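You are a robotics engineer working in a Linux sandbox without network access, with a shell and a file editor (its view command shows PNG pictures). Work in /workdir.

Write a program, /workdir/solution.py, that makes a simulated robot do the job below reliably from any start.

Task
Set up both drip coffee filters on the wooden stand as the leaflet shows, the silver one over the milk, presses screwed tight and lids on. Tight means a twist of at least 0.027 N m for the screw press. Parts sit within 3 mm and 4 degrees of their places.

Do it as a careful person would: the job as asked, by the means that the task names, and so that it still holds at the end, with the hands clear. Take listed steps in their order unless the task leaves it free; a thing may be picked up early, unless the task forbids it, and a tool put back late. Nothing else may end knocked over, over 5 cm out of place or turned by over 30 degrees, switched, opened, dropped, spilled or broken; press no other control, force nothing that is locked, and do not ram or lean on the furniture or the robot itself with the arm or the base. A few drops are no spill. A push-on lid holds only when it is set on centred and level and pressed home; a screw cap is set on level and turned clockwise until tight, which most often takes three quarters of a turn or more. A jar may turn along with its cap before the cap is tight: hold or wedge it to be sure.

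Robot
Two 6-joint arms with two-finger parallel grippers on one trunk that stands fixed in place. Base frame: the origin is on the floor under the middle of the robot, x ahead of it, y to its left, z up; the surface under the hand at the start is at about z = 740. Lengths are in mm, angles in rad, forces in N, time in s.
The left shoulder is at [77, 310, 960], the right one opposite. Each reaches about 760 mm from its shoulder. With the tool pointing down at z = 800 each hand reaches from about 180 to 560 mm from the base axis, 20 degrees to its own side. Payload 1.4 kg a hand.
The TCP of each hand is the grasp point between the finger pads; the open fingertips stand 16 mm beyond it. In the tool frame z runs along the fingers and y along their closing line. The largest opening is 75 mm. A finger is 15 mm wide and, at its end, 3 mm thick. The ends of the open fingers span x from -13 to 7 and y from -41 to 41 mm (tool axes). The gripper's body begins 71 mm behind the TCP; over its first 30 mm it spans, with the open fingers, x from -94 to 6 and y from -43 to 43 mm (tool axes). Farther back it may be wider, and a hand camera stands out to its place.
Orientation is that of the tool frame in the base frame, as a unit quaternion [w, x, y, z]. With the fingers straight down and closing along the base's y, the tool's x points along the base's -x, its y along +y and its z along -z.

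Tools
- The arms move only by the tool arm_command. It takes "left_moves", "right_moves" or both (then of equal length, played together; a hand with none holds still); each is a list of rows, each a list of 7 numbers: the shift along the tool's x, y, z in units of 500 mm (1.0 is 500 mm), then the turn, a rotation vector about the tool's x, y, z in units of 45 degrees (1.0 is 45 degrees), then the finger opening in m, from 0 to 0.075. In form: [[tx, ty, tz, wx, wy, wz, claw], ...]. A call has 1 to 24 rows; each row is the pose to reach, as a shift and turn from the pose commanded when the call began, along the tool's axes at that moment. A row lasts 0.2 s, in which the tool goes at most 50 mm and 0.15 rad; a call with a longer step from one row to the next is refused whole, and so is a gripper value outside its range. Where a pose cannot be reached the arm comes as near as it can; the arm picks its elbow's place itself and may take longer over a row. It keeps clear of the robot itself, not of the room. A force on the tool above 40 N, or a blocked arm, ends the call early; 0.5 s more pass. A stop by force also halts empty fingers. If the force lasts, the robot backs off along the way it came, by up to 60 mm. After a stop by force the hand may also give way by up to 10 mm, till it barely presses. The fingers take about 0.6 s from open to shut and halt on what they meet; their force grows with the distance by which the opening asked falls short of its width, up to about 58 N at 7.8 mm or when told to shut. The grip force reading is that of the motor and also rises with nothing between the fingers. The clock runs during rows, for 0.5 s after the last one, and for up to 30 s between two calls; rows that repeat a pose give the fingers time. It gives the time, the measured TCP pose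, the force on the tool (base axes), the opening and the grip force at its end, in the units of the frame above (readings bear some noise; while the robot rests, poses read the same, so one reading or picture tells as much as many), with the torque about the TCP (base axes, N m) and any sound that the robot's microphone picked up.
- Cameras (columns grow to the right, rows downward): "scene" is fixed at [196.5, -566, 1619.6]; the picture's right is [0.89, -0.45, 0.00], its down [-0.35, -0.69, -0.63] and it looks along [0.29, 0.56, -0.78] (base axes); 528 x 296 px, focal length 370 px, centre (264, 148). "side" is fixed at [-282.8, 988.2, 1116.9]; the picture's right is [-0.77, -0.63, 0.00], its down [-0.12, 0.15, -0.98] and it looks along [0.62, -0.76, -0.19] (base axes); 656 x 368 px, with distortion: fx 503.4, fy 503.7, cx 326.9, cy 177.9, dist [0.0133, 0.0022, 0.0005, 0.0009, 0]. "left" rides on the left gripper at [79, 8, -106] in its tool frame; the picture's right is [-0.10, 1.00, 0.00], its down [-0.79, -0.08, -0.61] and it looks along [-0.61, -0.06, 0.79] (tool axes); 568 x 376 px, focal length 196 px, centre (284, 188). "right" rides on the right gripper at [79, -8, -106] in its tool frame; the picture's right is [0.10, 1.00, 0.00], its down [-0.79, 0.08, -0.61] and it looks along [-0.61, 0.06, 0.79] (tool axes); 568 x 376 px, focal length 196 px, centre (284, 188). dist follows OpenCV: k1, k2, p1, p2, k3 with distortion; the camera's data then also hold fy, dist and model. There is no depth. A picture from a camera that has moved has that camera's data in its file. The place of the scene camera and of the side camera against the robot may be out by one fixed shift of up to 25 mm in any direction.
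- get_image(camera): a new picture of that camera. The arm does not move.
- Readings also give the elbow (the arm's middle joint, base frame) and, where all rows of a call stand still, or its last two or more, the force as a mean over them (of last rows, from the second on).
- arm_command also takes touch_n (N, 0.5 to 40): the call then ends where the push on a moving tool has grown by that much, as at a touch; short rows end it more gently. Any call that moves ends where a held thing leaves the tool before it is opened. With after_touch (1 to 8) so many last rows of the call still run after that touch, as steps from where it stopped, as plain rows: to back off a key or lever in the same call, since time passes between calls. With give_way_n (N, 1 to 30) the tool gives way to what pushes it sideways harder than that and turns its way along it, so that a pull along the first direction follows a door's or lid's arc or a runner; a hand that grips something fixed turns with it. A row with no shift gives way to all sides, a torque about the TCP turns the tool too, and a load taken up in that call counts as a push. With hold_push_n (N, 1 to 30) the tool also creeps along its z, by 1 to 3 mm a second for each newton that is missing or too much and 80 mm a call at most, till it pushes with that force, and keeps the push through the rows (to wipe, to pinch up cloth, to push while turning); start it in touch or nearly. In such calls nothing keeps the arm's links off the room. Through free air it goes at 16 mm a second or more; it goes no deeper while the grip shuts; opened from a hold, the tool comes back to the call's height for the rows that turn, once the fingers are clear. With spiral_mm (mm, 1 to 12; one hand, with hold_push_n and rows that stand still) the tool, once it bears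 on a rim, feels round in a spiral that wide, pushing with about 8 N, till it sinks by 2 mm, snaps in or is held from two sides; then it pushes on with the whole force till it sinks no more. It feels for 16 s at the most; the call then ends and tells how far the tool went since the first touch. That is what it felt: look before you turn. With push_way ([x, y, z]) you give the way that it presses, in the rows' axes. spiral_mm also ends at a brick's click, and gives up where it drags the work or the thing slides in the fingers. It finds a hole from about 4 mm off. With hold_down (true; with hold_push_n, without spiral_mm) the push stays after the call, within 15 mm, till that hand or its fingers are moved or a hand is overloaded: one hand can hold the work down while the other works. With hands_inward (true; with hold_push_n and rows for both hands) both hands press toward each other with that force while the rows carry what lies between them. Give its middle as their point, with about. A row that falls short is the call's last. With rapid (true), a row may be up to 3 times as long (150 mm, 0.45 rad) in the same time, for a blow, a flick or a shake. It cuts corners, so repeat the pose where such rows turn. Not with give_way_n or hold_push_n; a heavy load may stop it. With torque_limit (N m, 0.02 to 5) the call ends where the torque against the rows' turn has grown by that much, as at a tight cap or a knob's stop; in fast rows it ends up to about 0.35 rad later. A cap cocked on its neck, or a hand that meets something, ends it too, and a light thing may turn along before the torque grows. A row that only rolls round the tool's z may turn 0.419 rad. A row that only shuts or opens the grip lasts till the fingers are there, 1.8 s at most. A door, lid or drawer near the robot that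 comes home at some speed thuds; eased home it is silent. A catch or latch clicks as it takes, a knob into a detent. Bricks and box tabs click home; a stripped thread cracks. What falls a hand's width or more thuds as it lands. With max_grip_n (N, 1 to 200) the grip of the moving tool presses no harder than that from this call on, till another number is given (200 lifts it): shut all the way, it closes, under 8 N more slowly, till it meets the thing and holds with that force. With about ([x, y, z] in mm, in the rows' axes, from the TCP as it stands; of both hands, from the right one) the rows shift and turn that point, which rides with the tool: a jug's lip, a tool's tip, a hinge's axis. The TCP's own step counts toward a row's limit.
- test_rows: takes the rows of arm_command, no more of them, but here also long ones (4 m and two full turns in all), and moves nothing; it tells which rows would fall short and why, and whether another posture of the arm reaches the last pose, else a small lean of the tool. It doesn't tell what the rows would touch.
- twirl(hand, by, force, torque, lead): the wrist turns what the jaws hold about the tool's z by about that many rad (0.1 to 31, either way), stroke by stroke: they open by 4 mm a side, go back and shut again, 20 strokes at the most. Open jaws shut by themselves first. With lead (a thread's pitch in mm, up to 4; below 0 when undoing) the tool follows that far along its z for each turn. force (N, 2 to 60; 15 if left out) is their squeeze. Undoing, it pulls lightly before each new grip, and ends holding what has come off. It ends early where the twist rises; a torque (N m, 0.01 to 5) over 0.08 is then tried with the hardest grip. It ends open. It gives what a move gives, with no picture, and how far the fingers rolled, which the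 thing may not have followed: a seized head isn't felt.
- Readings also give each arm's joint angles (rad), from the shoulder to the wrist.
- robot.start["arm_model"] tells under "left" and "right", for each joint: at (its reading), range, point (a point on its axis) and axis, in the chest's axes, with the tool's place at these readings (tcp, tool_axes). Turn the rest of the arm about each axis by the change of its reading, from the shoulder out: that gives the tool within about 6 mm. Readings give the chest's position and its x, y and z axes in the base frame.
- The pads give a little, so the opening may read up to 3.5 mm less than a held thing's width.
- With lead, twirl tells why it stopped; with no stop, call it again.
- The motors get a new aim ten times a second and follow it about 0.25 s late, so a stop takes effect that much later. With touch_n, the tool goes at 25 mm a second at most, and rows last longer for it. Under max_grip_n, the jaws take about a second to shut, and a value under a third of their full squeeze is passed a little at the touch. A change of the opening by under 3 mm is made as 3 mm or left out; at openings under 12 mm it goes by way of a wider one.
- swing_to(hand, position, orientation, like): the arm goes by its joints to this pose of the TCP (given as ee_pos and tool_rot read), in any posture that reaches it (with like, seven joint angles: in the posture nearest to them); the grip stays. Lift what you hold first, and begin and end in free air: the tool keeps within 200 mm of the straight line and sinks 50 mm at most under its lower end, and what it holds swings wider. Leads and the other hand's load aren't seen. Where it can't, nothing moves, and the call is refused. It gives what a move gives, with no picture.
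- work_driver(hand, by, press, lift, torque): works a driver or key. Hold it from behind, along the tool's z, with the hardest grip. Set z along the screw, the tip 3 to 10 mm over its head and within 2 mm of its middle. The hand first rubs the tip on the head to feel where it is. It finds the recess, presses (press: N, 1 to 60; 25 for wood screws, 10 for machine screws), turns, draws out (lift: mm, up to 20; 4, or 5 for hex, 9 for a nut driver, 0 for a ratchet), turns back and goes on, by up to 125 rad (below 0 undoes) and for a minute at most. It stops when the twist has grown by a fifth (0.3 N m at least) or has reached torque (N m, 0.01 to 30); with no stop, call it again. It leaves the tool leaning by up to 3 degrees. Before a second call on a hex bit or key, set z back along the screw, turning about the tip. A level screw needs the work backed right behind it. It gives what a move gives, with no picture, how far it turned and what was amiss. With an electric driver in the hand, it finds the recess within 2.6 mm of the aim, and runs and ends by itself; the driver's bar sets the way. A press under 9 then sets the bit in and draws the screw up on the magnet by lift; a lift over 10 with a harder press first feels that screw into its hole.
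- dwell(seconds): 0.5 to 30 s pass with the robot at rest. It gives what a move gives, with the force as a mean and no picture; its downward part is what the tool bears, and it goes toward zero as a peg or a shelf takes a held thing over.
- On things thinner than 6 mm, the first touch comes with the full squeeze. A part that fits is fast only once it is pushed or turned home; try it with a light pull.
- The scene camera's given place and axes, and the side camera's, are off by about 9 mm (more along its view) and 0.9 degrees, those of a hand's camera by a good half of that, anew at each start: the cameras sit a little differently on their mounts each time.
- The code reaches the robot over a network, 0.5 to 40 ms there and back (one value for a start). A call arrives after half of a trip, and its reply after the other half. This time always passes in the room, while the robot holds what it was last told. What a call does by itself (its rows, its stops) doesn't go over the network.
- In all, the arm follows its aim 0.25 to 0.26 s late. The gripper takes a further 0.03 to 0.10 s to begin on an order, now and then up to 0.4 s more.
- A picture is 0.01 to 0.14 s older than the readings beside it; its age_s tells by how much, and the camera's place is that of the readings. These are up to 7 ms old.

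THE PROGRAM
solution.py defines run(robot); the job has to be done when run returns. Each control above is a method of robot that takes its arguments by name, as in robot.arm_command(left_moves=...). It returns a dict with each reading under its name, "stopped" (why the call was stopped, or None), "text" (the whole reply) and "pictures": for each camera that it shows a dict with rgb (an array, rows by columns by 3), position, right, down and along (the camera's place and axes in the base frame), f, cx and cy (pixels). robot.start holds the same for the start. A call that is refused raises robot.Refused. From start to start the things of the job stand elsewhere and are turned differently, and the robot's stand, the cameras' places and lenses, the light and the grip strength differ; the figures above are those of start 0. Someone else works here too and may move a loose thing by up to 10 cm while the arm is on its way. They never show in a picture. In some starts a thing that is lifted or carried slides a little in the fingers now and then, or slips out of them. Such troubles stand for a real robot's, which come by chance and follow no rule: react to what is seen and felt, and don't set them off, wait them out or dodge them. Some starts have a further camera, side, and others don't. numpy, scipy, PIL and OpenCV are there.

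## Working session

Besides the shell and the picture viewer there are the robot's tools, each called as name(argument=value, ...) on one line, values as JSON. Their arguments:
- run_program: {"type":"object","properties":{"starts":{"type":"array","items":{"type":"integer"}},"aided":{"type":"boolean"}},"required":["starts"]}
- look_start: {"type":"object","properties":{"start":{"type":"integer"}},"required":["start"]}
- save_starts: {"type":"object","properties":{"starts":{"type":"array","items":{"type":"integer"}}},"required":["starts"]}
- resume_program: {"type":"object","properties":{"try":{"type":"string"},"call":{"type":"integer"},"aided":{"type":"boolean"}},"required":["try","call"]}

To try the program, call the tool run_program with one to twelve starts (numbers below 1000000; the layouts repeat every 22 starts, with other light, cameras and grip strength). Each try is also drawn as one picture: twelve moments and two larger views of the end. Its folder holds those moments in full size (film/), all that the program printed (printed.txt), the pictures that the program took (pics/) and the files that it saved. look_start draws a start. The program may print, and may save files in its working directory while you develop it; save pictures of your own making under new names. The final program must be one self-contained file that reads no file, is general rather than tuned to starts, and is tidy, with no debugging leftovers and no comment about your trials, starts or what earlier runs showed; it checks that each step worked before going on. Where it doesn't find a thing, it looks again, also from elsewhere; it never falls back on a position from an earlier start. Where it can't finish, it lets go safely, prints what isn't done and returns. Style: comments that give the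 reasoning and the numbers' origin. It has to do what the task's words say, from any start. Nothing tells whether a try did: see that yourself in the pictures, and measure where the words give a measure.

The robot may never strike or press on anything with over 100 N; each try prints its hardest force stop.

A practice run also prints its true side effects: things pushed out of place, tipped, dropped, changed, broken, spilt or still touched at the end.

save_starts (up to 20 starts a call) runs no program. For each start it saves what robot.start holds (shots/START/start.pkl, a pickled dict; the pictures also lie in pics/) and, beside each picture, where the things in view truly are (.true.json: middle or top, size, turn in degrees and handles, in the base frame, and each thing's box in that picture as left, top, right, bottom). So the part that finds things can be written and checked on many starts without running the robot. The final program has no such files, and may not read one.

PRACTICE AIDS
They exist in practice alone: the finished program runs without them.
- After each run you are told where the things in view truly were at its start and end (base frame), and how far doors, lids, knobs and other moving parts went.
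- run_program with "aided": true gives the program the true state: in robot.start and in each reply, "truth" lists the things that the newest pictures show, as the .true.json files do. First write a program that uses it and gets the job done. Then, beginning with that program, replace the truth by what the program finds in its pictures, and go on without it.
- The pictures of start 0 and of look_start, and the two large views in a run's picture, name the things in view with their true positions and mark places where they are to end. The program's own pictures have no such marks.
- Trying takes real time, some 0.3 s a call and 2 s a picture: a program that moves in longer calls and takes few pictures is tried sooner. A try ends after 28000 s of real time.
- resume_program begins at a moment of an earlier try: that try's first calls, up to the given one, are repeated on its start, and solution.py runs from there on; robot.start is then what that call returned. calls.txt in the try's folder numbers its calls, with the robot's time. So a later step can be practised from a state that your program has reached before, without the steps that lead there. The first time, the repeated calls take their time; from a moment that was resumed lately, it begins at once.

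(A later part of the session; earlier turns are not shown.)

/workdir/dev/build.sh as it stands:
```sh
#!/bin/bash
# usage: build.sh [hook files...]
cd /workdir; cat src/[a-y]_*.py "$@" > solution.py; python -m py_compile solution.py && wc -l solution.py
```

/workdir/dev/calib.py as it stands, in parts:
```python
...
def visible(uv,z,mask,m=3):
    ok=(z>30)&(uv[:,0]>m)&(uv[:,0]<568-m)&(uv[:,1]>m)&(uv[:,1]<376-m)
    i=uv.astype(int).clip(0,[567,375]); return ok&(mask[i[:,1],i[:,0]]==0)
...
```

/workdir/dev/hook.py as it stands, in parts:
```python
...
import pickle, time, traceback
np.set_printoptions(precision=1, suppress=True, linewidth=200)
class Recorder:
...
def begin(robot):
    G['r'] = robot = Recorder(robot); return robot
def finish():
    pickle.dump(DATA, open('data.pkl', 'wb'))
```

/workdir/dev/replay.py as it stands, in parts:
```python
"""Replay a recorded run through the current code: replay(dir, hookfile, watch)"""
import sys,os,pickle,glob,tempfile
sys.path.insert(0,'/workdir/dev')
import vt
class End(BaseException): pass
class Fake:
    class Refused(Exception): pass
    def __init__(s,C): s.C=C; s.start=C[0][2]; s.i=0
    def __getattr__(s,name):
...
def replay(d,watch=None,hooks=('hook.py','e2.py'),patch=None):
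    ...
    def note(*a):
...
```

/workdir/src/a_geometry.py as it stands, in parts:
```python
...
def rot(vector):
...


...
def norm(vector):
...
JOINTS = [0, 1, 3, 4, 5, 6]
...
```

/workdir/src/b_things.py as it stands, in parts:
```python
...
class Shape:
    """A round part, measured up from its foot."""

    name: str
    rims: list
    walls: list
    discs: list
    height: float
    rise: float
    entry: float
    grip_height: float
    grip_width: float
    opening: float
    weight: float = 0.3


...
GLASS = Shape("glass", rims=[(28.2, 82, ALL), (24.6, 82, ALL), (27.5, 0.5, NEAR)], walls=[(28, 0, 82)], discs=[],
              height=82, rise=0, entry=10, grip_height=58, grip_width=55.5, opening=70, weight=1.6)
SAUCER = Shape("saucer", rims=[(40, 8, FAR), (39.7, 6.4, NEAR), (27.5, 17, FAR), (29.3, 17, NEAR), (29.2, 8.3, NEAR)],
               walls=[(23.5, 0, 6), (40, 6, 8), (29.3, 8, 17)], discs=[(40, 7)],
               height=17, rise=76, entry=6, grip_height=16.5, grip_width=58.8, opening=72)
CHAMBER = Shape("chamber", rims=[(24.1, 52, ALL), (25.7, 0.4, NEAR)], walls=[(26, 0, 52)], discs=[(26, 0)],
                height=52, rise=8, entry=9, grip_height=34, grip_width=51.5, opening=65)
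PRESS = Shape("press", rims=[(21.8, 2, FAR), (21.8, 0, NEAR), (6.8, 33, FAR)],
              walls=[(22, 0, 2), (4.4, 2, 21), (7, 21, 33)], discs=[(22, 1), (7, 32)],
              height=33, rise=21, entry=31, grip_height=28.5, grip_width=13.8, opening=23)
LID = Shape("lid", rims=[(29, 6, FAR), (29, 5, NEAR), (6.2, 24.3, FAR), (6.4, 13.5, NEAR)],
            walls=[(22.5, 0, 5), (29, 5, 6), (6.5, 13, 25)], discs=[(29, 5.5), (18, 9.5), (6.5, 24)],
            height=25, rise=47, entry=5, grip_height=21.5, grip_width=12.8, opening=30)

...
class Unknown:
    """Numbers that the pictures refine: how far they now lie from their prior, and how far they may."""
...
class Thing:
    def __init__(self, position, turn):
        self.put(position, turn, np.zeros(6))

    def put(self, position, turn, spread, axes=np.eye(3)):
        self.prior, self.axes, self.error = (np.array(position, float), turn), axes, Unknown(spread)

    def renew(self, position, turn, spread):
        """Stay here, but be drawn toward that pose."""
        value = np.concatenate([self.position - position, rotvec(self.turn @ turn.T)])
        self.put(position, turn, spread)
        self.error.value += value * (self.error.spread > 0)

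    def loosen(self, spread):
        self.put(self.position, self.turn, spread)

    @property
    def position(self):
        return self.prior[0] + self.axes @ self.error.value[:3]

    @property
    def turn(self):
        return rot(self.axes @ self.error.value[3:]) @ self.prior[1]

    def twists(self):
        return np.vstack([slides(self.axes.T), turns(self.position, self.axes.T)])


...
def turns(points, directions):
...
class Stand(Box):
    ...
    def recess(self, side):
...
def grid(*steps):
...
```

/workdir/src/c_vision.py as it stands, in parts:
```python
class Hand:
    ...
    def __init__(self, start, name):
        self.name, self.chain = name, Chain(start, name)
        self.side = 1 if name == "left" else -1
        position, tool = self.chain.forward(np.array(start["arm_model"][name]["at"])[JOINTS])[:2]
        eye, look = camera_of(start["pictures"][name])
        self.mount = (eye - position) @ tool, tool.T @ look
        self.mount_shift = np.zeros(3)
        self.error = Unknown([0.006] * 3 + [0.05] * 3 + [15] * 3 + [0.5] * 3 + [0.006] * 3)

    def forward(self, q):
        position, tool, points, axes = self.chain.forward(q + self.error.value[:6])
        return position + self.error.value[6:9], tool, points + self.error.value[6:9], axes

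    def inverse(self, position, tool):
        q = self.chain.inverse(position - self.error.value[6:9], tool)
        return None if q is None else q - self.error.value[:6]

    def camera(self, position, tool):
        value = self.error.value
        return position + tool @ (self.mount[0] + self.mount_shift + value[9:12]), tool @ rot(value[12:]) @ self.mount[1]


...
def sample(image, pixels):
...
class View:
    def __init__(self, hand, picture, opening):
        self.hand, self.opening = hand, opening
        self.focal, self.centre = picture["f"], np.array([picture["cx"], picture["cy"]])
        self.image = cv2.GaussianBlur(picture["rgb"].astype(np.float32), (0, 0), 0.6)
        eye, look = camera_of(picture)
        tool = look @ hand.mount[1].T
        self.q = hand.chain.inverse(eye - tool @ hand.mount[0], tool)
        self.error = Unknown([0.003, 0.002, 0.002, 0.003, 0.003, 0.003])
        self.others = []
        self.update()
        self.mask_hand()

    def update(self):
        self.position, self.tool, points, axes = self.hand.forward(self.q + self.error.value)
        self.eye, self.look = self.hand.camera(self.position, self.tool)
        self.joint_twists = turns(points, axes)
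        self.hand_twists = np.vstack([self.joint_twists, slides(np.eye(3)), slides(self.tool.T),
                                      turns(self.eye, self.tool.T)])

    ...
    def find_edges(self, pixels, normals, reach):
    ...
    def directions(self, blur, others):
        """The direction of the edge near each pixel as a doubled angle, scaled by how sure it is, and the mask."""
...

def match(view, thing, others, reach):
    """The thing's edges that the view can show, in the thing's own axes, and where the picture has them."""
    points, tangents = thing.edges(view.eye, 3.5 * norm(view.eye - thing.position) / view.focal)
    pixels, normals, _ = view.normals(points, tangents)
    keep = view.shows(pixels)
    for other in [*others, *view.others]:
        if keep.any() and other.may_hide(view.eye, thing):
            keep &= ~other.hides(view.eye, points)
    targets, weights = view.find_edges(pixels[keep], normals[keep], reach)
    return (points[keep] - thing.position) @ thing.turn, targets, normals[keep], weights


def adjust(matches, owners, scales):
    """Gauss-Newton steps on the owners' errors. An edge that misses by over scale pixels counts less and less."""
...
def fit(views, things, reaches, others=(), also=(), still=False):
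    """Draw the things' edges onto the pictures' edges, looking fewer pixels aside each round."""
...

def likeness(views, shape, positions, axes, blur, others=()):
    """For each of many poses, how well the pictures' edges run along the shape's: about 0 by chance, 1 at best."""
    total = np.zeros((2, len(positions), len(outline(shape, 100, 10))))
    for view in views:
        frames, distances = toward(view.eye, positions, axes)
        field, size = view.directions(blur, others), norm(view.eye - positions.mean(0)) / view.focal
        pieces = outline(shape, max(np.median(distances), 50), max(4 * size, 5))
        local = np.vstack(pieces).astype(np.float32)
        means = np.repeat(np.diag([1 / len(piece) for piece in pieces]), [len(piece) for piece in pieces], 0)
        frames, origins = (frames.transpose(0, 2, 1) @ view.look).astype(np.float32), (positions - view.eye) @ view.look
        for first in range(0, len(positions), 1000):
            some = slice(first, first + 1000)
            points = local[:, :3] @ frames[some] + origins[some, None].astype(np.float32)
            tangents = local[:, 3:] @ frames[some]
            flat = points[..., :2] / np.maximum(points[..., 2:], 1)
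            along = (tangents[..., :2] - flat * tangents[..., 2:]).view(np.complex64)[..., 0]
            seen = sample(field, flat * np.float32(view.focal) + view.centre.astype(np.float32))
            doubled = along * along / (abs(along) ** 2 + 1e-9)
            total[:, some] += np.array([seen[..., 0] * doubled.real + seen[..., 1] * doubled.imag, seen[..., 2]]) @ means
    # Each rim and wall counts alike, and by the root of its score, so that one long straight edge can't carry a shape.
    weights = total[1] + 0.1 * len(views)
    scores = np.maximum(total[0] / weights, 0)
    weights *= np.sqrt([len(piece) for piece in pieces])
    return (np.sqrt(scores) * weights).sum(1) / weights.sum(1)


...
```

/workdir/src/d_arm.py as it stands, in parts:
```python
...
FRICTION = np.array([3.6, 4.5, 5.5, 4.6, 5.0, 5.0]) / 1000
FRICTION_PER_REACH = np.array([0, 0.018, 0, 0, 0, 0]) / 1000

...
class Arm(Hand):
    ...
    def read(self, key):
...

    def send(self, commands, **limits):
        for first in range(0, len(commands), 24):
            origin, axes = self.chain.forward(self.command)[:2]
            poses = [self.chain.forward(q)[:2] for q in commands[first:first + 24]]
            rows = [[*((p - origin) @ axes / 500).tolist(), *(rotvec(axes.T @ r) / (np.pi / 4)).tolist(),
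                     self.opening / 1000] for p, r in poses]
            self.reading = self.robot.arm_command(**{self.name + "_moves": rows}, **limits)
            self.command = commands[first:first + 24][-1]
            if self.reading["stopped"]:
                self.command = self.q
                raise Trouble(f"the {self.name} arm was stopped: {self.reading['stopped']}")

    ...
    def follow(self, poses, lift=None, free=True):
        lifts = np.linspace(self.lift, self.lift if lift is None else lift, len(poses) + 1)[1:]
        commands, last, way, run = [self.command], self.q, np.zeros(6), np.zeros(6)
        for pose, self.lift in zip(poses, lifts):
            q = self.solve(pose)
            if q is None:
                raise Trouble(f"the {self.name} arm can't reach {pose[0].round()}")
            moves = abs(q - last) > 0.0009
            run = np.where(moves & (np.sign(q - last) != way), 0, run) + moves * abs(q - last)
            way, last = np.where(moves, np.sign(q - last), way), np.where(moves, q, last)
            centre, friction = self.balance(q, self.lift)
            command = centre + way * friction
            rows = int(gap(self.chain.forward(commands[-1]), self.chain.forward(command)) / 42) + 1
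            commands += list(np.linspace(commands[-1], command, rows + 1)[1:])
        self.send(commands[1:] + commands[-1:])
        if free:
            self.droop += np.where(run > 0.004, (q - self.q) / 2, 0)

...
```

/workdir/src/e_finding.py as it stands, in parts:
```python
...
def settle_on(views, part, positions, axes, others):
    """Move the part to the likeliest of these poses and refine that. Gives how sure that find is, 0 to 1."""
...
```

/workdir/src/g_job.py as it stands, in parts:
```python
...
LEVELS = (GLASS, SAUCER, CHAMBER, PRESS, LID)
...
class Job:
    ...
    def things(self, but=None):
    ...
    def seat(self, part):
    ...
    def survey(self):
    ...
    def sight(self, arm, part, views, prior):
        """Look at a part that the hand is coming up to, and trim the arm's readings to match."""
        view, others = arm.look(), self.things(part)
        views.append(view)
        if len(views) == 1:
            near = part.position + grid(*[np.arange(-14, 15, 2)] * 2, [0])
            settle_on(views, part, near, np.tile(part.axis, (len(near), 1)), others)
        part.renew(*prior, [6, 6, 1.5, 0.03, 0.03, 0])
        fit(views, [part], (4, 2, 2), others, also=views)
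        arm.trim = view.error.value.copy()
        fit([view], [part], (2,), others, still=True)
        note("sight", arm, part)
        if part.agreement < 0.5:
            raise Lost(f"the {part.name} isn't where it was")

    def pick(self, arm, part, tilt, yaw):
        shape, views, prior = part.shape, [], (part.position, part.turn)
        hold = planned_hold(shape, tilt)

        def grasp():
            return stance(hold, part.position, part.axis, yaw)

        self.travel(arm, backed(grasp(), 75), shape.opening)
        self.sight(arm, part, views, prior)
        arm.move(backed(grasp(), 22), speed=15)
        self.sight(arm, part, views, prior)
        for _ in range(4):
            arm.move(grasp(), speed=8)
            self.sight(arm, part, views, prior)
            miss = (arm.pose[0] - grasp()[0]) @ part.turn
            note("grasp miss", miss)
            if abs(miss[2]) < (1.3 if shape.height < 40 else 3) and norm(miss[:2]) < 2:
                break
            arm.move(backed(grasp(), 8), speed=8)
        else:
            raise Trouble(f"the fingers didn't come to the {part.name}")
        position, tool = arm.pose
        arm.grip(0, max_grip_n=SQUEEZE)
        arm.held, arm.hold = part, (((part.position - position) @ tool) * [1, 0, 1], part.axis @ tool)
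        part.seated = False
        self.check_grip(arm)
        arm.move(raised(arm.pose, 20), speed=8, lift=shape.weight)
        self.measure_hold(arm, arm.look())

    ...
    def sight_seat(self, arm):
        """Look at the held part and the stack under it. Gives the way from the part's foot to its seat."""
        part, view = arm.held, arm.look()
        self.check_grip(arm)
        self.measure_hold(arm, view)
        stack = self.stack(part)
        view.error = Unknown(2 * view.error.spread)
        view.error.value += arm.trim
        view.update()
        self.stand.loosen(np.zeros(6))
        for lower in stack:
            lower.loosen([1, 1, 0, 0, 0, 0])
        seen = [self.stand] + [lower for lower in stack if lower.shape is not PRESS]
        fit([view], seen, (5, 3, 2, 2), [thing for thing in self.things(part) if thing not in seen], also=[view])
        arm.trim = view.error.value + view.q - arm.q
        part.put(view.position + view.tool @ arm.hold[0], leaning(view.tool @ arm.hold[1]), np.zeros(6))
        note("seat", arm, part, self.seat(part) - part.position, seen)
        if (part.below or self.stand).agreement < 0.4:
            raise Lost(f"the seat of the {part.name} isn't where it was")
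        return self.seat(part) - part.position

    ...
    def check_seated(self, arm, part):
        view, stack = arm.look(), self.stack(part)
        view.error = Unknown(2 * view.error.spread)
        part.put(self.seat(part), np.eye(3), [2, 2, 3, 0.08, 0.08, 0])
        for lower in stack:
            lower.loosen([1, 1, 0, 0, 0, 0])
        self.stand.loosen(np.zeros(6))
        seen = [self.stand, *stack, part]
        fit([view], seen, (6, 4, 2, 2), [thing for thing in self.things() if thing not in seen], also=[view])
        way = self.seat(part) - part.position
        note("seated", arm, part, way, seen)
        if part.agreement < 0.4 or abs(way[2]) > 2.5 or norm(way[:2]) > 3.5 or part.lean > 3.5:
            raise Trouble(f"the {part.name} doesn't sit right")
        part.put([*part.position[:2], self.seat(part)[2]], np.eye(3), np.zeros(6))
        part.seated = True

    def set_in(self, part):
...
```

```bash
cd /workdir && python - <<'EOF'
import re
def sub(f,a,b):
    s=open(f).read(); assert s.count(a)==1,(f,a,s.count(a)); open(f,'w').write(s.replace(a,b))
f='src/c_vision.py'
sub(f,'''        self.error = Unknown([0.006] * 3 + [0.05] * 3 + [15] * 3 + [0.5] * 3 + [0.006] * 3)

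    def forward(self, q):
        position, tool, points, axes = self.chain.forward(q + self.error.value[:6])
        return position + self.error.value[6:9], tool, points + self.error.value[6:9], axes

    def inverse(self, position, tool):
        q = self.chain.inverse(position - self.error.value[6:9], tool)
        return None if q is None else q - self.error.value[:6]
''','''        self.error = Unknown([0.006] * 3 + [0.05] * 3 + [15] * 3 + [0.5] * 3 + [0.006] * 3 + [0.015] * 2)
        self.play = np.zeros(6)

    def footing(self):
        turn, shoulder = rot([*self.error.value[15:], 0]), self.chain.points[0]
        return turn, self.error.value[6:9] + shoulder - turn @ shoulder

    def forward(self, q):
        turn, shift = self.footing()
        position, tool, points, axes = self.chain.forward(q + self.error.value[:6])
        return turn @ position + shift, turn @ tool, points @ turn.T + shift, axes @ turn.T

    def inverse(self, position, tool):
        turn, shift = self.footing()
        q = self.chain.inverse((position - shift) @ turn, turn.T @ tool)
        return None if q is None else q - self.error.value[:6]
''')
sub(f,"tool @ rot(value[12:]) @ self.mount[1]","tool @ rot(value[12:15]) @ self.mount[1]")
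sub(f,"self.q = hand.chain.inverse(eye - tool @ hand.mount[0], tool)","self.q = hand.chain.inverse(eye - tool @ hand.mount[0], tool) + hand.play")
sub(f,"turns(self.eye, self.tool.T)])","turns(self.eye, self.tool.T), turns(points[0], np.eye(3)[:2])])")
sub(f,'''def match(view, thing, others, reach):
    """The thing's edges that the view can show, in the thing's own axes, and where the picture has them."""
    points''','''def visible(view, thing, others):
    """The points of the thing's edges that the view can show, in the thing's own axes, their pixels and normals."""
    points''')
sub(f,'''    targets, weights = view.find_edges(pixels[keep], normals[keep], reach)
    return (points[keep] - thing.position) @ thing.turn, targets, normals[keep], weights
''','''    return (points[keep] - thing.position) @ thing.turn, pixels[keep], normals[keep]


def match(view, thing, others, reach):
    local, pixels, normals = visible(view, thing, others)
    targets, weights = view.find_edges(pixels, normals, reach)
    return local, targets, normals, weights
''')
sub(f,'''def likeness(''','''def register(view, things, others, owners, span=14):
    """Slide the things' whole outline over the picture to where it fits best, and let the owners' errors follow.

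    A rim has look-alikes a few pixels away, which would catch a search that begins edge by edge."""
    outlines = [visible(view, thing, [*things, *others]) for thing in things]
    pixels, normals = (np.vstack([found[k] for found in outlines]) for k in (1, 2))
    shifts = grid(*[np.arange(-span, span + 1.0)] * 2)
    seen = sample(view.directions(1.0, ()), pixels + shifts[:, None])
    scores = seen[..., 0] @ (normals[:, 1] ** 2 - normals[:, 0] ** 2) - 2 * seen[..., 1] @ normals.prod(1)
    shift = shifts[scores.argmax()]
    adjust([(view, thing, local, pixels + shift, normals, np.ones(len(local)))
            for thing, (local, pixels, normals) in zip(things, outlines)], owners, (30, 30))


def likeness(''')
f='src/d_arm.py'
sub(f,"FRICTION_PER_REACH =","PLAY = np.array([2.2, 0, 0, 0.4, 0.7, 0.4]) / 1000\nFRICTION_PER_REACH =")
sub(f,'''    @property
    def q(self):
        return self.read("joint angles")[JOINTS]
''','''    @property
    def motors(self):
        return self.read("joint angles")[JOINTS]

    @property
    def q(self):
        return self.motors + self.play
''')
sub(f,'''    def send(self, commands, **limits):
''','''    def send(self, commands, turned_at=None, **limits):
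        links = self.q if turned_at is None else turned_at
''')
sub(f,'''            if self.reading["stopped"]:
                self.command = self.q
''','''            self.play = np.clip(links - self.motors, -PLAY, PLAY)
            if self.reading["stopped"]:
                self.command = self.motors
''')
sub(f,"command = centre + way * friction","command = centre + way * (friction + PLAY)")
sub(f,"self.send(commands[1:] + commands[-1:])","self.send(commands[1:] + commands[-1:], last - way * run)")
f='src/g_job.py'
sub(f,'''        if len(views) == 1:
            near = part.position + grid(*[np.arange(-14, 15, 2)] * 2, [0])
            settle_on(views, part, near, np.tile(part.axis, (len(near), 1)), others)
        part.renew(*prior, [6, 6, 1.5, 0.03, 0.03, 0])
        fit(views, [part], (4, 2, 2), others, also=views)
''','''        if len(views) == 1:
            near = part.position + grid(*[np.arange(-14, 15, 2)] * 2, [0])
            settle_on(views, part, near, np.tile(part.axis, (len(near), 1)), others)
        else:
            register(view, [part], others, [view])
        part.renew(*prior, [6, 6, 2, 0.03, 0.03, 0])
        fit(views, [part], (3, 2, 2), others, also=views)
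''')
sub(f,'''            if abs(miss[2]) < (1.3 if shape.height < 40 else 3) and norm(miss[:2]) < 2:''','''            if abs(miss[2]) < shape.leeway[1] and norm(miss[:2]) < shape.leeway[0]:''')
sub(f,'''        fit([view], seen, (5, 3, 2, 2), [thing for thing in self.things(part) if thing not in seen], also=[view])
''','''        others = [thing for thing in self.things(part) if thing not in seen]
        register(view, seen, others, [view])
        fit([view], seen, (3, 2, 2), others, also=[view])
''')
sub(f,'''        fit([view], seen, (6, 4, 2, 2), [thing for thing in self.things() if thing not in seen], also=[view])
''','''        others = [thing for thing in self.things() if thing not in seen]
        register(view, seen, others, [view])
        fit([view], seen, (3, 2, 2), others, also=[view])
''')
sub(f,"seen = [self.stand, *stack, part]","seen = [self.stand, *[lower for lower in stack if lower.shape is not PRESS], part]")
f='src/b_things.py'
sub(f,"    opening: float\n","    opening: float\n    leeway: tuple\n")
sub(f,"opening=70, weight=1.6","opening=70, leeway=(3, 5), weight=1.6")
sub(f,"opening=72)","opening=72, leeway=(2.5, 1.4))")
sub(f,"opening=65)","opening=65, leeway=(3, 4))")
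sub(f,"opening=23)","opening=23, leeway=(2, 1.6))")
sub(f,"opening=30)","opening=30, leeway=(2, 1.6))")
EOF
cd dev && cat > t13.py <<'EOF'
from replay import *
for s in (13,14):
    m,log=replay('018_start%d'%s); print('\n'.join(l[:200] for l in log.splitlines() if ' sight' in l or 'seat' in l or 'FAIL' in l or 'surv' in l))
EOF
python t13.py
```

```text
diverged at 99 arm_command
42 57s surveyed [0.7 0.9 0.2] t0/0 [ 0.  -1.2  0.7] t0/0 [-0.6 -1.   1.2] t0/0 [-0.7  0.9  0.9] t0/0 [0.2 1.6 0.5] t0/0 [ 1.7 -2.6  0.3] t0/0 [1.1 1.9 0.5] t0/0 [ 0.1 -2.   0.5] t0/0 [0.1 3.2 1.1] t0/
44 73s sight a0.70 [0.  2.2 1.5] t0/0 trim [ 0.2  0.7  0.5  0.5 -0.1  0.1]
46 75s sight a0.70 [0.  2.3 1.9] t0/0 trim [ 0.2  0.7  0.4  0.4 -0.1  0. ]
48 77s sight a0.70 [0.1 2.  2.1] t0/0 trim [-0.8  0.6  0.3 -0.5  0.2  0. ]
54 86s seat rel [-0.1 -2.2 32.7] true [-0.3 -1.7 32. ] t1.0/0 a 0.70 trim [ 1.5  0.8  3.4 -2.6  1.9  5.6] F [-0.9  0.6 -0.8]
56 88s seat rel [ 2.  -1.7 14.8] true [ 1.6 -0.9 14. ] t0.6/1 a 0.68 trim [ 1.9  2.7  3.  -3.  -2.4  1.6] F [-0.8  0.4 -2.2]
59 91s seat rel [-0.6  0.2 13.5] true [-0.1  0.6 12. ] t0.2/2 a 0.68 trim [ 1.4  2.5  3.8 -3.3 -2.5  0.6] F [-0.5  0.1 -1.5]
61 94s seat rel [0.5 0.3 1.1] true [-0.1  0.6 -0. ] t0.2/1 a 0.71 trim [ 1.2  3.9  2.4 -4.2 -3.   1. ] F [ 1.9 -0.9 -0.8]
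65 98s seated rel [-1.   0.7  0. ] true [-0.1  0.6 -0. ] t0.1/0 a 0.71 0.60 trim [ 1.2  3.9  2.4 -4.2 -3.   1. ] F [ 0.2 -0.8  0.2]
68 107s sight a0.65 [ 0.7 -1.3  1.3] t0/0 trim [ 0.   0.4  0.4  0.5  0.  -0. ]
70 109s sight a0.73 [ 0.4 -1.4  1.6] t0/0 trim [ 0.1  0.3  0.1 -0.2 -0.1  0.1]
72 110s sight a0.74 [ 0.8 -1.7  1.5] t0/0 trim [ 0.9  0.3  0.4 -0.1 -0.2  0. ]
78 119s seat rel [ 3.3  1.9 34.1] true [ 1.2  2.1 33. ] t2.7/2 a 0.72 trim [ 0.4  2.5 -2.1  2.6 -1.4 -0.2] F [ 0.6  0.  -1. ]
80 121s seat rel [ 1.1  1.8 13.7] true [-0.1  1.8 13. ] t0.2/1 a 0.68 trim [ 2.5  4.1 -3.4  1.2  0.5 -0.5] F [-0.7 -0.8 -1.5]
83 124s seat rel [ 2.6 -0.3 15.6] true [ 1.8 -0.7 15. ] t0.3/0 a 0.67 trim [ 1.8  2.7 -2.9 -0.6  1.8 -1.5] F [-0.6  0.3 -0.6]
86 126s seat rel [-0.   0.6 11.7] true [-0.7  1.  12. ] t0.8/0 a 0.68 trim [ 1.9  3.  -3.2  0.1  0.5  0. ] F [ 0.4  0.9 -0.6]
88 128s seat rel [3.9 0.3 0.2] true [-0.7  1.   0. ] t2.0/1 a 0.70 trim [ 2.8  3.7 -1.6 -0.3  1.4  0.1] F [1.  0.  0.2]
92 133s seated rel [ 1.5 -0.2 -1. ] true [-0.7  1.   0. ] t0.5/0 a 0.66 0.63 trim [ 2.8  3.7 -1.6 -0.3  1.4  0.1] F [ 1.4  0.5 -0.1]
96 144s sight a0.75 [-0.2 -1.   1.7] t0/0 trim [ 0.1  0.3  0.3  0.3  0.  -0.1]
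98 146s sight a0.69 [ 0.1 -0.5  2.1] t0/0 trim [ 0.7  0.7  0.2  0.2 -0.5  0.4]
diverged at 103 arm_command
42 58s surveyed [-0.5  1.2  0.1] t0/0 [ 2.2 -0.5  0.3] t0/0 [ 1.5 -1.   0.7] t16/16 [-1.4  1.9  0.7] t0/0 [-0.2  4.   0.4] t0/0 [ 3.7 -0.8  0.4] t0/0 [-0.6  2.3  0.4] t0/0 [ 3.2 -1.6  0.3] t0/0 [-1.6 
44 74s sight a0.79 [ 2.2 -0.7  0.9] t0/0 trim [ 0.   0.4  0.3  0.3 -0.   0. ]
46 76s sight a0.74 [ 2.2 -1.1  1.1] t0/0 trim [ 0.5  0.5  0.2 -0.2 -0.3  0.1]
48 78s sight a0.79 [ 2.2 -1.3  1.4] t0/0 trim [ 0.6  0.9  0.3 -0.4 -0.1 -0. ]
54 86s seat rel [ 0.7  0.7 32.7] true [-1.1  1.1 32. ] t0.5/1 a 0.79 trim [ 3.7  1.4  3.6 -4.6  3.8 -1.8] F [1.3 0.9 0. ]
56 88s seat rel [ 0.9  1.3 14.9] true [-1.1  1.1 14. ] t0.2/1 a 0.77 trim [ 4.   3.2  0.3 -1.9  2.  -1.6] F [ 0.8 -0.5 -1. ]
59 91s seat rel [ 0.3  1.3 15.2] true [-1.1  1.1 15. ] t0.2/1 a 0.77 trim [ 4.6  4.2  2.8 -4.1  2.5 -1. ] F [-0.1 -0.2 -1.1]
61 93s seat rel [ 3.8 -0.9  2.1] true [ 0.2 -0.7  1. ] t1.4/1 a 0.77 trim [ 4.7  3.7  1.4 -5.4  1.4 -1.3] F [ 0.5  1.1 -0.3]
65 97s seated rel [-0.2 -0.9  0.2] true [-1.2 -1.1  0. ] t0.4/0 a 0.79 0.69 trim [ 4.7  3.7  1.4 -5.4  1.4 -1.3] F [ 1.1 -0.5 -0.4]
68 106s sight a0.74 [-0.5  2.1  0.6] t0/0 trim [ 0.2  0.3  0.2  0.2 -0.1  0. ]
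70 108s sight a0.71 [-0.6  2.6  0.8] t0/0 trim [ 0.7  0.3  0.1 -0.1 -0.1 -0. ]
72 110s sight a0.77 [-0.6  2.5  1. ] t0/0 trim [-0.3  0.5  0.1  0.3  0.   0. ]
78 118s seat rel [-2.8 -0.9 34.7] true [-2.5 -0.6 33. ] t0.1/1 a 0.67 trim [ 0.6  0.6 -0.5  1.4  1.3 -0.4] F [ 0.   0.1 -1.9]
80 120s seat rel [ 0.3 -0.2 14.9] true [ 1.6  0.2 13. ] t0.4/1 a 0.69 trim [ 1.3  0.4 -0.5  0.7  2.1  0.5] F [ 0.5  0.1 -1.5]
82 122s seat rel [2.  0.4 1.6] true [1.6 0.2 1. ] t0.2/1 a 0.70 trim [ 1.4  0.5 -1.   1.3  2.4  0.3] F [-1.6  1.7  2.4]
86 126s seated rel [-0.7  1.1  1.1] true [1.1 1.1 0. ] t0.0/0 a 0.71 0.77 trim [ 1.4  0.5 -1.   1.3  2.4  0.3] F [ 0.6 -0.5 -0.1]
88 130s sight a0.83 [-1.3  3.3  1.3] t0/0 trim [ 0.2  0.3  0.3  0.3 -0.1  0. ]
90 131s sight a0.80 [-1.6  3.6  1.7] t0/0 trim [ 0.6  0.7  0.  -0.  -0.3  0.1]
92 133s sight a0.75 [-1.9  3.5  1.9] t0/0 trim [-0.2  0.7 -0.2 -0.3  0.1 -0. ]
99 144s seat rel [ 0.7 -0.  29.7] true [ 0.  0. 29.] t0.3/1 a 0.78 0.61 trim [-0.3  0.5  0.1  1.5  1.6 -0.9] F [-0.5 -0.4  1.6]
101 146s seat rel [-0.3 -1.   9.5] true [-1.6 -1.1  9. ] t0.1/0 a 0.79 0.79 trim [ 0.  -0.4  1.5 -0.2  1.2 -0.8] F [-0.2  0.4  0.2]
```

```bash
cd /workdir && cat > dev/e2.py <<'EOF'
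_cs=Job.check_seated
def _lenient(s,arm,part):
    try: _cs(s,arm,part)
    except Trouble as e:
        note('LENIENT',e); part.put(s.seat(part),np.eye(3),np.zeros(6)); part.seated=True
Job.check_seated=_lenient
def run(robot):
    robot=begin(robot); J=Job(robot); done=''
    try:
        J.survey()
        for sh in LEVELS:
            for p in sorted([p for p in J.parts if p.shape is sh],key=lambda p:-J.stand.recess(p.side)[0]):
                J.set_in(p); done+=sh.name[0]
    except Exception as e:
        note('FAIL',traceback.format_exc() if not isinstance(e,Trouble) else e); print(repr(e))
    print(done); finish()
EOF
sed -i "s/^np.set_printoptions(precision=1, suppress=True, linewidth=200)/np.set_printoptions(precision=1, suppress=True, linewidth=200, legacy='1.25')/" dev/hook.py
dev/build.sh dev/hook.py dev/e2.py
```

```text
1291 solution.py
```

run_program(starts=[13,14,12,1], aided=true)

```text
start 13: the program ran to its end; ended at 343 s after 243 calls; force stops 0; side effects: ph press1 is still touched; picture: runs/019_start13/film.png
truly, at the start (base frame, mm): wooden coffee stand middle [531.0, 34.0, 750.0], turned 59.0 degrees; glass of condensed milk middle [641.0, 297.0, 789.0], turned -82.0 degrees; silver filter saucer middle [480.0, -178.0, 756.0], turned -117.0 degrees; silver filter chamber middle [489.0, 378.0, 774.0], turned -60.0 degrees; silver filter lid middle [510.0, 482.0, 760.0], turned 130.0 degrees; empty coffee tumbler middle [650.0, -162.0, 789.0], turned 159.0 degrees; red filter saucer middle [486.0, 252.0, 756.0], turned 45.0 degrees; red filter chamber middle [664.0, -329.0, 774.0], turned 146.0 degrees; red filter lid middle [482.0, -334.0, 760.0], turned 10.0 degrees; screw press middle [601.0, 367.0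, 764.0], turned -99.0 degrees; screw press middle [577.0, -302.0, 764.0], turned -44.0 degrees; coffee glass board middle [556.0, 360.0, 744.0], turned -82.0 degrees; blue washing trug middle [585.0, -517.0, 782.0], turned 180.0 degrees; yellow t-shirt middle [594.0, -520.0, 777.0], its own corners (two of the hem, then the upper outer ends) [[590.0, -441.0, 746.0], [598.0, -513.0, 746.0], [496.0, -569.0, 746.0], [671.0, -466.0, 746.0]], the middle of its top edge [571.0, -604.0, 750.0], 21% lying open; drip filter board middle [572.0, -262.0, 744.0], turned -90.0 degrees
truly, at the end (base frame, mm): wooden coffee stand middle [531.0, 34.0, 750.0], turned 59.0 degrees; glass of condensed milk middle [562.0, 87.0, 792.0], turned -105.0 degrees; silver filter saucer middle [563.0, 86.0, 835.0], turned -82.0 degrees; silver filter chamber middle [563.0, 86.0, 861.0], turned -82.0 degrees; silver filter lid middle [510.0, 482.0, 760.0], turned 130.0 degrees; empty coffee tumbler middle [499.0, -18.0, 792.0], turned 179.0 degrees; red filter saucer middle [500.0, -17.0, 835.0], turned 11.0 degrees; red filter chamber middle [500.0, -17.0, 862.0], turned -169.0 degrees; red filter lid middle [482.0, -334.0, 760.0], turned 10.0 degrees; screw press middle [563.0, 86.0, 873.0], turned -67.0 degrees; screw press middle [500.0, -17.0, 874.0], turned -11.0 degrees; drip filter board middle [572.0, -262.0, 744.0], turned -90.0 degrees; coffee glass board middle [556.0, 360.0, 744.0], turned -82.0 degrees; drip coffee leaflet middle [825.0, 220.0, 873.0], turned -90.0 degrees
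Trouble("the red filter's press isn't to be seen in the hand")
ggssccp

start 14: the program ran to its end; ended at 295 s after 212 calls; force stops 0; side effects: ph press1 is still touched; picture: runs/019_start14/film.png
truly, at the start (base frame, mm): wooden coffee stand middle [530.0, 25.0, 750.0], turned -77.0 degrees; glass of condensed milk middle [582.0, 203.0, 789.0], turned -111.0 degrees; silver filter saucer middle [437.0, -218.0, 754.0], turned -37.0 degrees; silver filter chamber middle [654.0, 408.0, 774.0], turned -44.0 degrees; silver filter lid middle [557.0, 432.0, 760.0], turned 137.0 degrees; empty coffee tumbler middle [583.0, -229.0, 789.0], turned 41.0 degrees; red filter saucer middle [525.0, 318.0, 756.0], turned -52.0 degrees; red filter chamber middle [658.0, -331.0, 774.0], turned -44.0 degrees; red filter lid middle [468.0, -360.0, 760.0], turned 121.0 degrees; screw press middle [631.0, 311.0, 764.0], turned 50.0 degrees; screw press middle [565.0, -390.0, 764.0], turned 170.0 degrees; blue washing trug middle [585.0, -567.0, 782.0], turned 180.0 degrees; yellow t-shirt middle [594.0, -570.0, 777.0], its own corners (two of the hem, then the upper outer ends) [[590.0, -491.0, 746.0], [598.0, -563.0, 746.0], [496.0, -619.0, 746.0], [671.0, -516.0, 746.0]], the middle of its top edge [571.0, -654.0, 750.0], 21% lying open; drip filter board middle [572.0, -312.0, 744.0], turned -90.0 degrees; coffee glass board middle [564.0, 314.0, 744.0], turned -91.0 degrees
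truly, at the end (base frame, mm): wooden coffee stand middle [530.0, 25.0, 750.0], turned -77.0 degrees; glass of condensed milk middle [518.0, 82.0, 792.0], turned -126.0 degrees; silver filter saucer middle [518.0, 82.0, 835.0], turned 3.0 degrees; silver filter chamber middle [519.0, 81.0, 861.0], turned -80.0 degrees; silver filter lid middle [557.0, 432.0, 760.0], turned 137.0 degrees; empty coffee tumbler middle [543.0, -34.0, 792.0], turned 62.0 degrees; red filter saucer middle [542.0, -33.0, 835.0], turned -89.0 degrees; red filter chamber middle [542.0, -33.0, 862.0], turned -12.0 degrees; red filter lid middle [468.0, -360.0, 760.0], turned 121.0 degrees; screw press middle [631.0, 311.0, 764.0], turned 50.0 degrees; screw press middle [542.0, -33.0, 873.0], turned -80.0 degrees; drip filter board middle [572.0, -312.0, 744.0], turned -90.0 degrees; drip coffee leaflet middle [818.0, 191.0, 873.0], turned -90.0 degrees; coffee glass board middle [564.0, 314.0, 744.0], turned -91.0 degrees
Trouble("the red filter's press isn't to be seen in the hand")
ggsscc

start 12: the program ran to its end; ended at 185 s after 133 calls; force stops 0; side effects: none; picture: runs/019_start12/film.png
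truly, at the start (base frame, mm): wooden coffee stand middle [527.0, -26.0, 750.0], turned 156.0 degrees; glass of condensed milk middle [633.0, 173.0, 789.0], turned 143.0 degrees; silver filter saucer middle [523.0, -211.0, 756.0], turned 78.0 degrees; silver filter chamber middle [637.0, 298.0, 774.0], turned 173.0 degrees; silver filter lid middle [520.0, 397.0, 760.0], turned 26.0 degrees; empty coffee tumbler middle [709.0, -298.0, 787.0], turned 145.0 degrees; red filter saucer middle [478.0, 181.0, 756.0], turned -78.0 degrees; red filter chamber middle [603.0, -401.0, 774.0], turned 161.0 degrees; red filter lid middle [451.0, -384.0, 760.0], turned 91.0 degrees; screw press middle [462.0, 297.0, 764.0], turned -127.0 degrees; screw press middle [504.0, -310.0, 764.0], turned -142.0 degrees; blue washing trug middle [585.0, -567.0, 782.0], turned 180.0 degrees; yellow t-shirt middle [594.0, -570.0, 777.0], its own corners (two of the hem, then the upper outer ends) [[590.0, -491.0, 746.0], [598.0, -563.0, 746.0], [496.0, -619.0, 746.0], [671.0, -516.0, 746.0]], the middle of its top edge [571.0, -654.0, 750.0], 21% lying open; coffee glass board middle [556.0, 290.0, 744.0], turned -98.0 degrees; drip filter board middle [572.0, -312.0, 744.0], turned -90.0 degrees
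truly, at the end (base frame, mm): wooden coffee stand middle [527.0, -26.0, 750.0], turned 156.0 degrees; glass of condensed milk middle [474.0, -2.0, 792.0], turned 119.0 degrees; silver filter saucer middle [523.0, -211.0, 756.0], turned 78.0 degrees; silver filter chamber middle [637.0, 298.0, 774.0], turned 173.0 degrees; silver filter lid middle [520.0, 397.0, 760.0], turned 26.0 degrees; empty coffee tumbler middle [581.0, -52.0, 792.0], turned 170.0 degrees; red filter saucer middle [581.0, -51.0, 835.0], turned -102.0 degrees; red filter chamber middle [603.0, -401.0, 774.0], turned 161.0 degrees; red filter lid middle [451.0, -384.0, 760.0], turned 91.0 degrees; screw press middle [462.0, 297.0, 764.0], turned -127.0 degrees; screw press middle [504.0, -310.0, 764.0], turned -142.0 degrees; drip filter board middle [572.0, -312.0, 744.0], turned -90.0 degrees; blue washing trug middle [585.0, -567.0, 782.0], turned 180.0 degrees; yellow t-shirt middle [594.0, -570.0, 777.0], its own corners (two of the hem, then the upper outer ends) [[590.0, -491.0, 746.0], [598.0, -563.0, 746.0], [496.0, -619.0, 746.0], [671.0, -516.0, 746.0]], the middle of its top edge [571.0, -654.0, 750.0], 21% lying open; coffee glass board middle [556.0, 290.0, 744.0], turned -98.0 degrees
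Trouble("the fingers didn't come to the silver filter's saucer")
ggs

start 1: the program ran to its end; ended at 152 s after 100 calls; force stops 0; side effects: none; picture: runs/019_start1/film.png
truly, at the start (base frame, mm): wooden coffee stand middle [457.0, 56.0, 750.0], turned 55.0 degrees; glass of condensed milk middle [665.0, 315.0, 789.0], turned -163.0 degrees; silver filter saucer middle [439.0, -211.0, 754.0], turned -140.0 degrees; silver filter chamber middle [622.0, 427.0, 774.0], turned -179.0 degrees; silver filter lid middle [540.0, 275.0, 760.0], turned -120.0 degrees; empty coffee tumbler middle [649.0, -263.0, 789.0], turned -65.0 degrees; red filter saucer middle [439.0, 311.0, 754.0], turned 10.0 degrees; red filter chamber middle [565.0, -172.0, 774.0], turned 42.0 degrees; red filter lid middle [481.0, -345.0, 760.0], turned 149.0 degrees; screw press middle [491.0, 439.0, 764.0], turned -171.0 degrees; screw press middle [649.0, -174.0, 764.0], turned 69.0 degrees; blue washing trug middle [585.0, -517.0, 782.0], turned 180.0 degrees; yellow t-shirt middle [594.0, -520.0, 777.0], its own corners (two of the hem, then the upper outer ends) [[590.0, -441.0, 746.0], [598.0, -513.0, 746.0], [496.0, -569.0, 746.0], [671.0, -466.0, 746.0]], the middle of its top edge [571.0, -604.0, 750.0], 21% lying open; coffee glass board middle [572.0, 350.0, 744.0], turned -90.0 degrees; drip filter board middle [572.0, -262.0, 744.0], turned -90.0 degrees
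truly, at the end (base frame, mm): wooden coffee stand middle [457.0, 56.0, 750.0], turned 55.0 degrees; glass of condensed milk middle [492.0, 105.0, 792.0], turned 171.0 degrees; silver filter saucer middle [417.0, -211.0, 753.0], turned -142.0 degrees; silver filter chamber middle [622.0, 427.0, 774.0], turned -179.0 degrees; silver filter lid middle [540.0, 275.0, 760.0], turned -120.0 degrees; empty coffee tumbler middle [423.0, 6.0, 792.0], turned -28.0 degrees; red filter saucer middle [439.0, 311.0, 754.0], turned 10.0 degrees; red filter chamber middle [565.0, -172.0, 774.0], turned 42.0 degrees; red filter lid middle [481.0, -345.0, 760.0], turned 149.0 degrees; screw press middle [491.0, 439.0, 764.0], turned -171.0 degrees; screw press middle [649.0, -174.0, 764.0], turned 69.0 degrees; drip filter board middle [572.0, -262.0, 744.0], turned -90.0 degrees; blue washing trug middle [585.0, -517.0, 782.0], turned 180.0 degrees; yellow t-shirt middle [594.0, -520.0, 777.0], its own corners (two of the hem, then the upper outer ends) [[590.0, -441.0, 746.0], [598.0, -513.0, 746.0], [496.0, -569.0, 746.0], [671.0, -466.0, 746.0]], the middle of its top edge [571.0, -604.0, 750.0], 21% lying open
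Trouble('the left arm was stopped: stopped in row 5 (left hand): the held thing left the tool; the commanded pose is now the measured one')
gg
```

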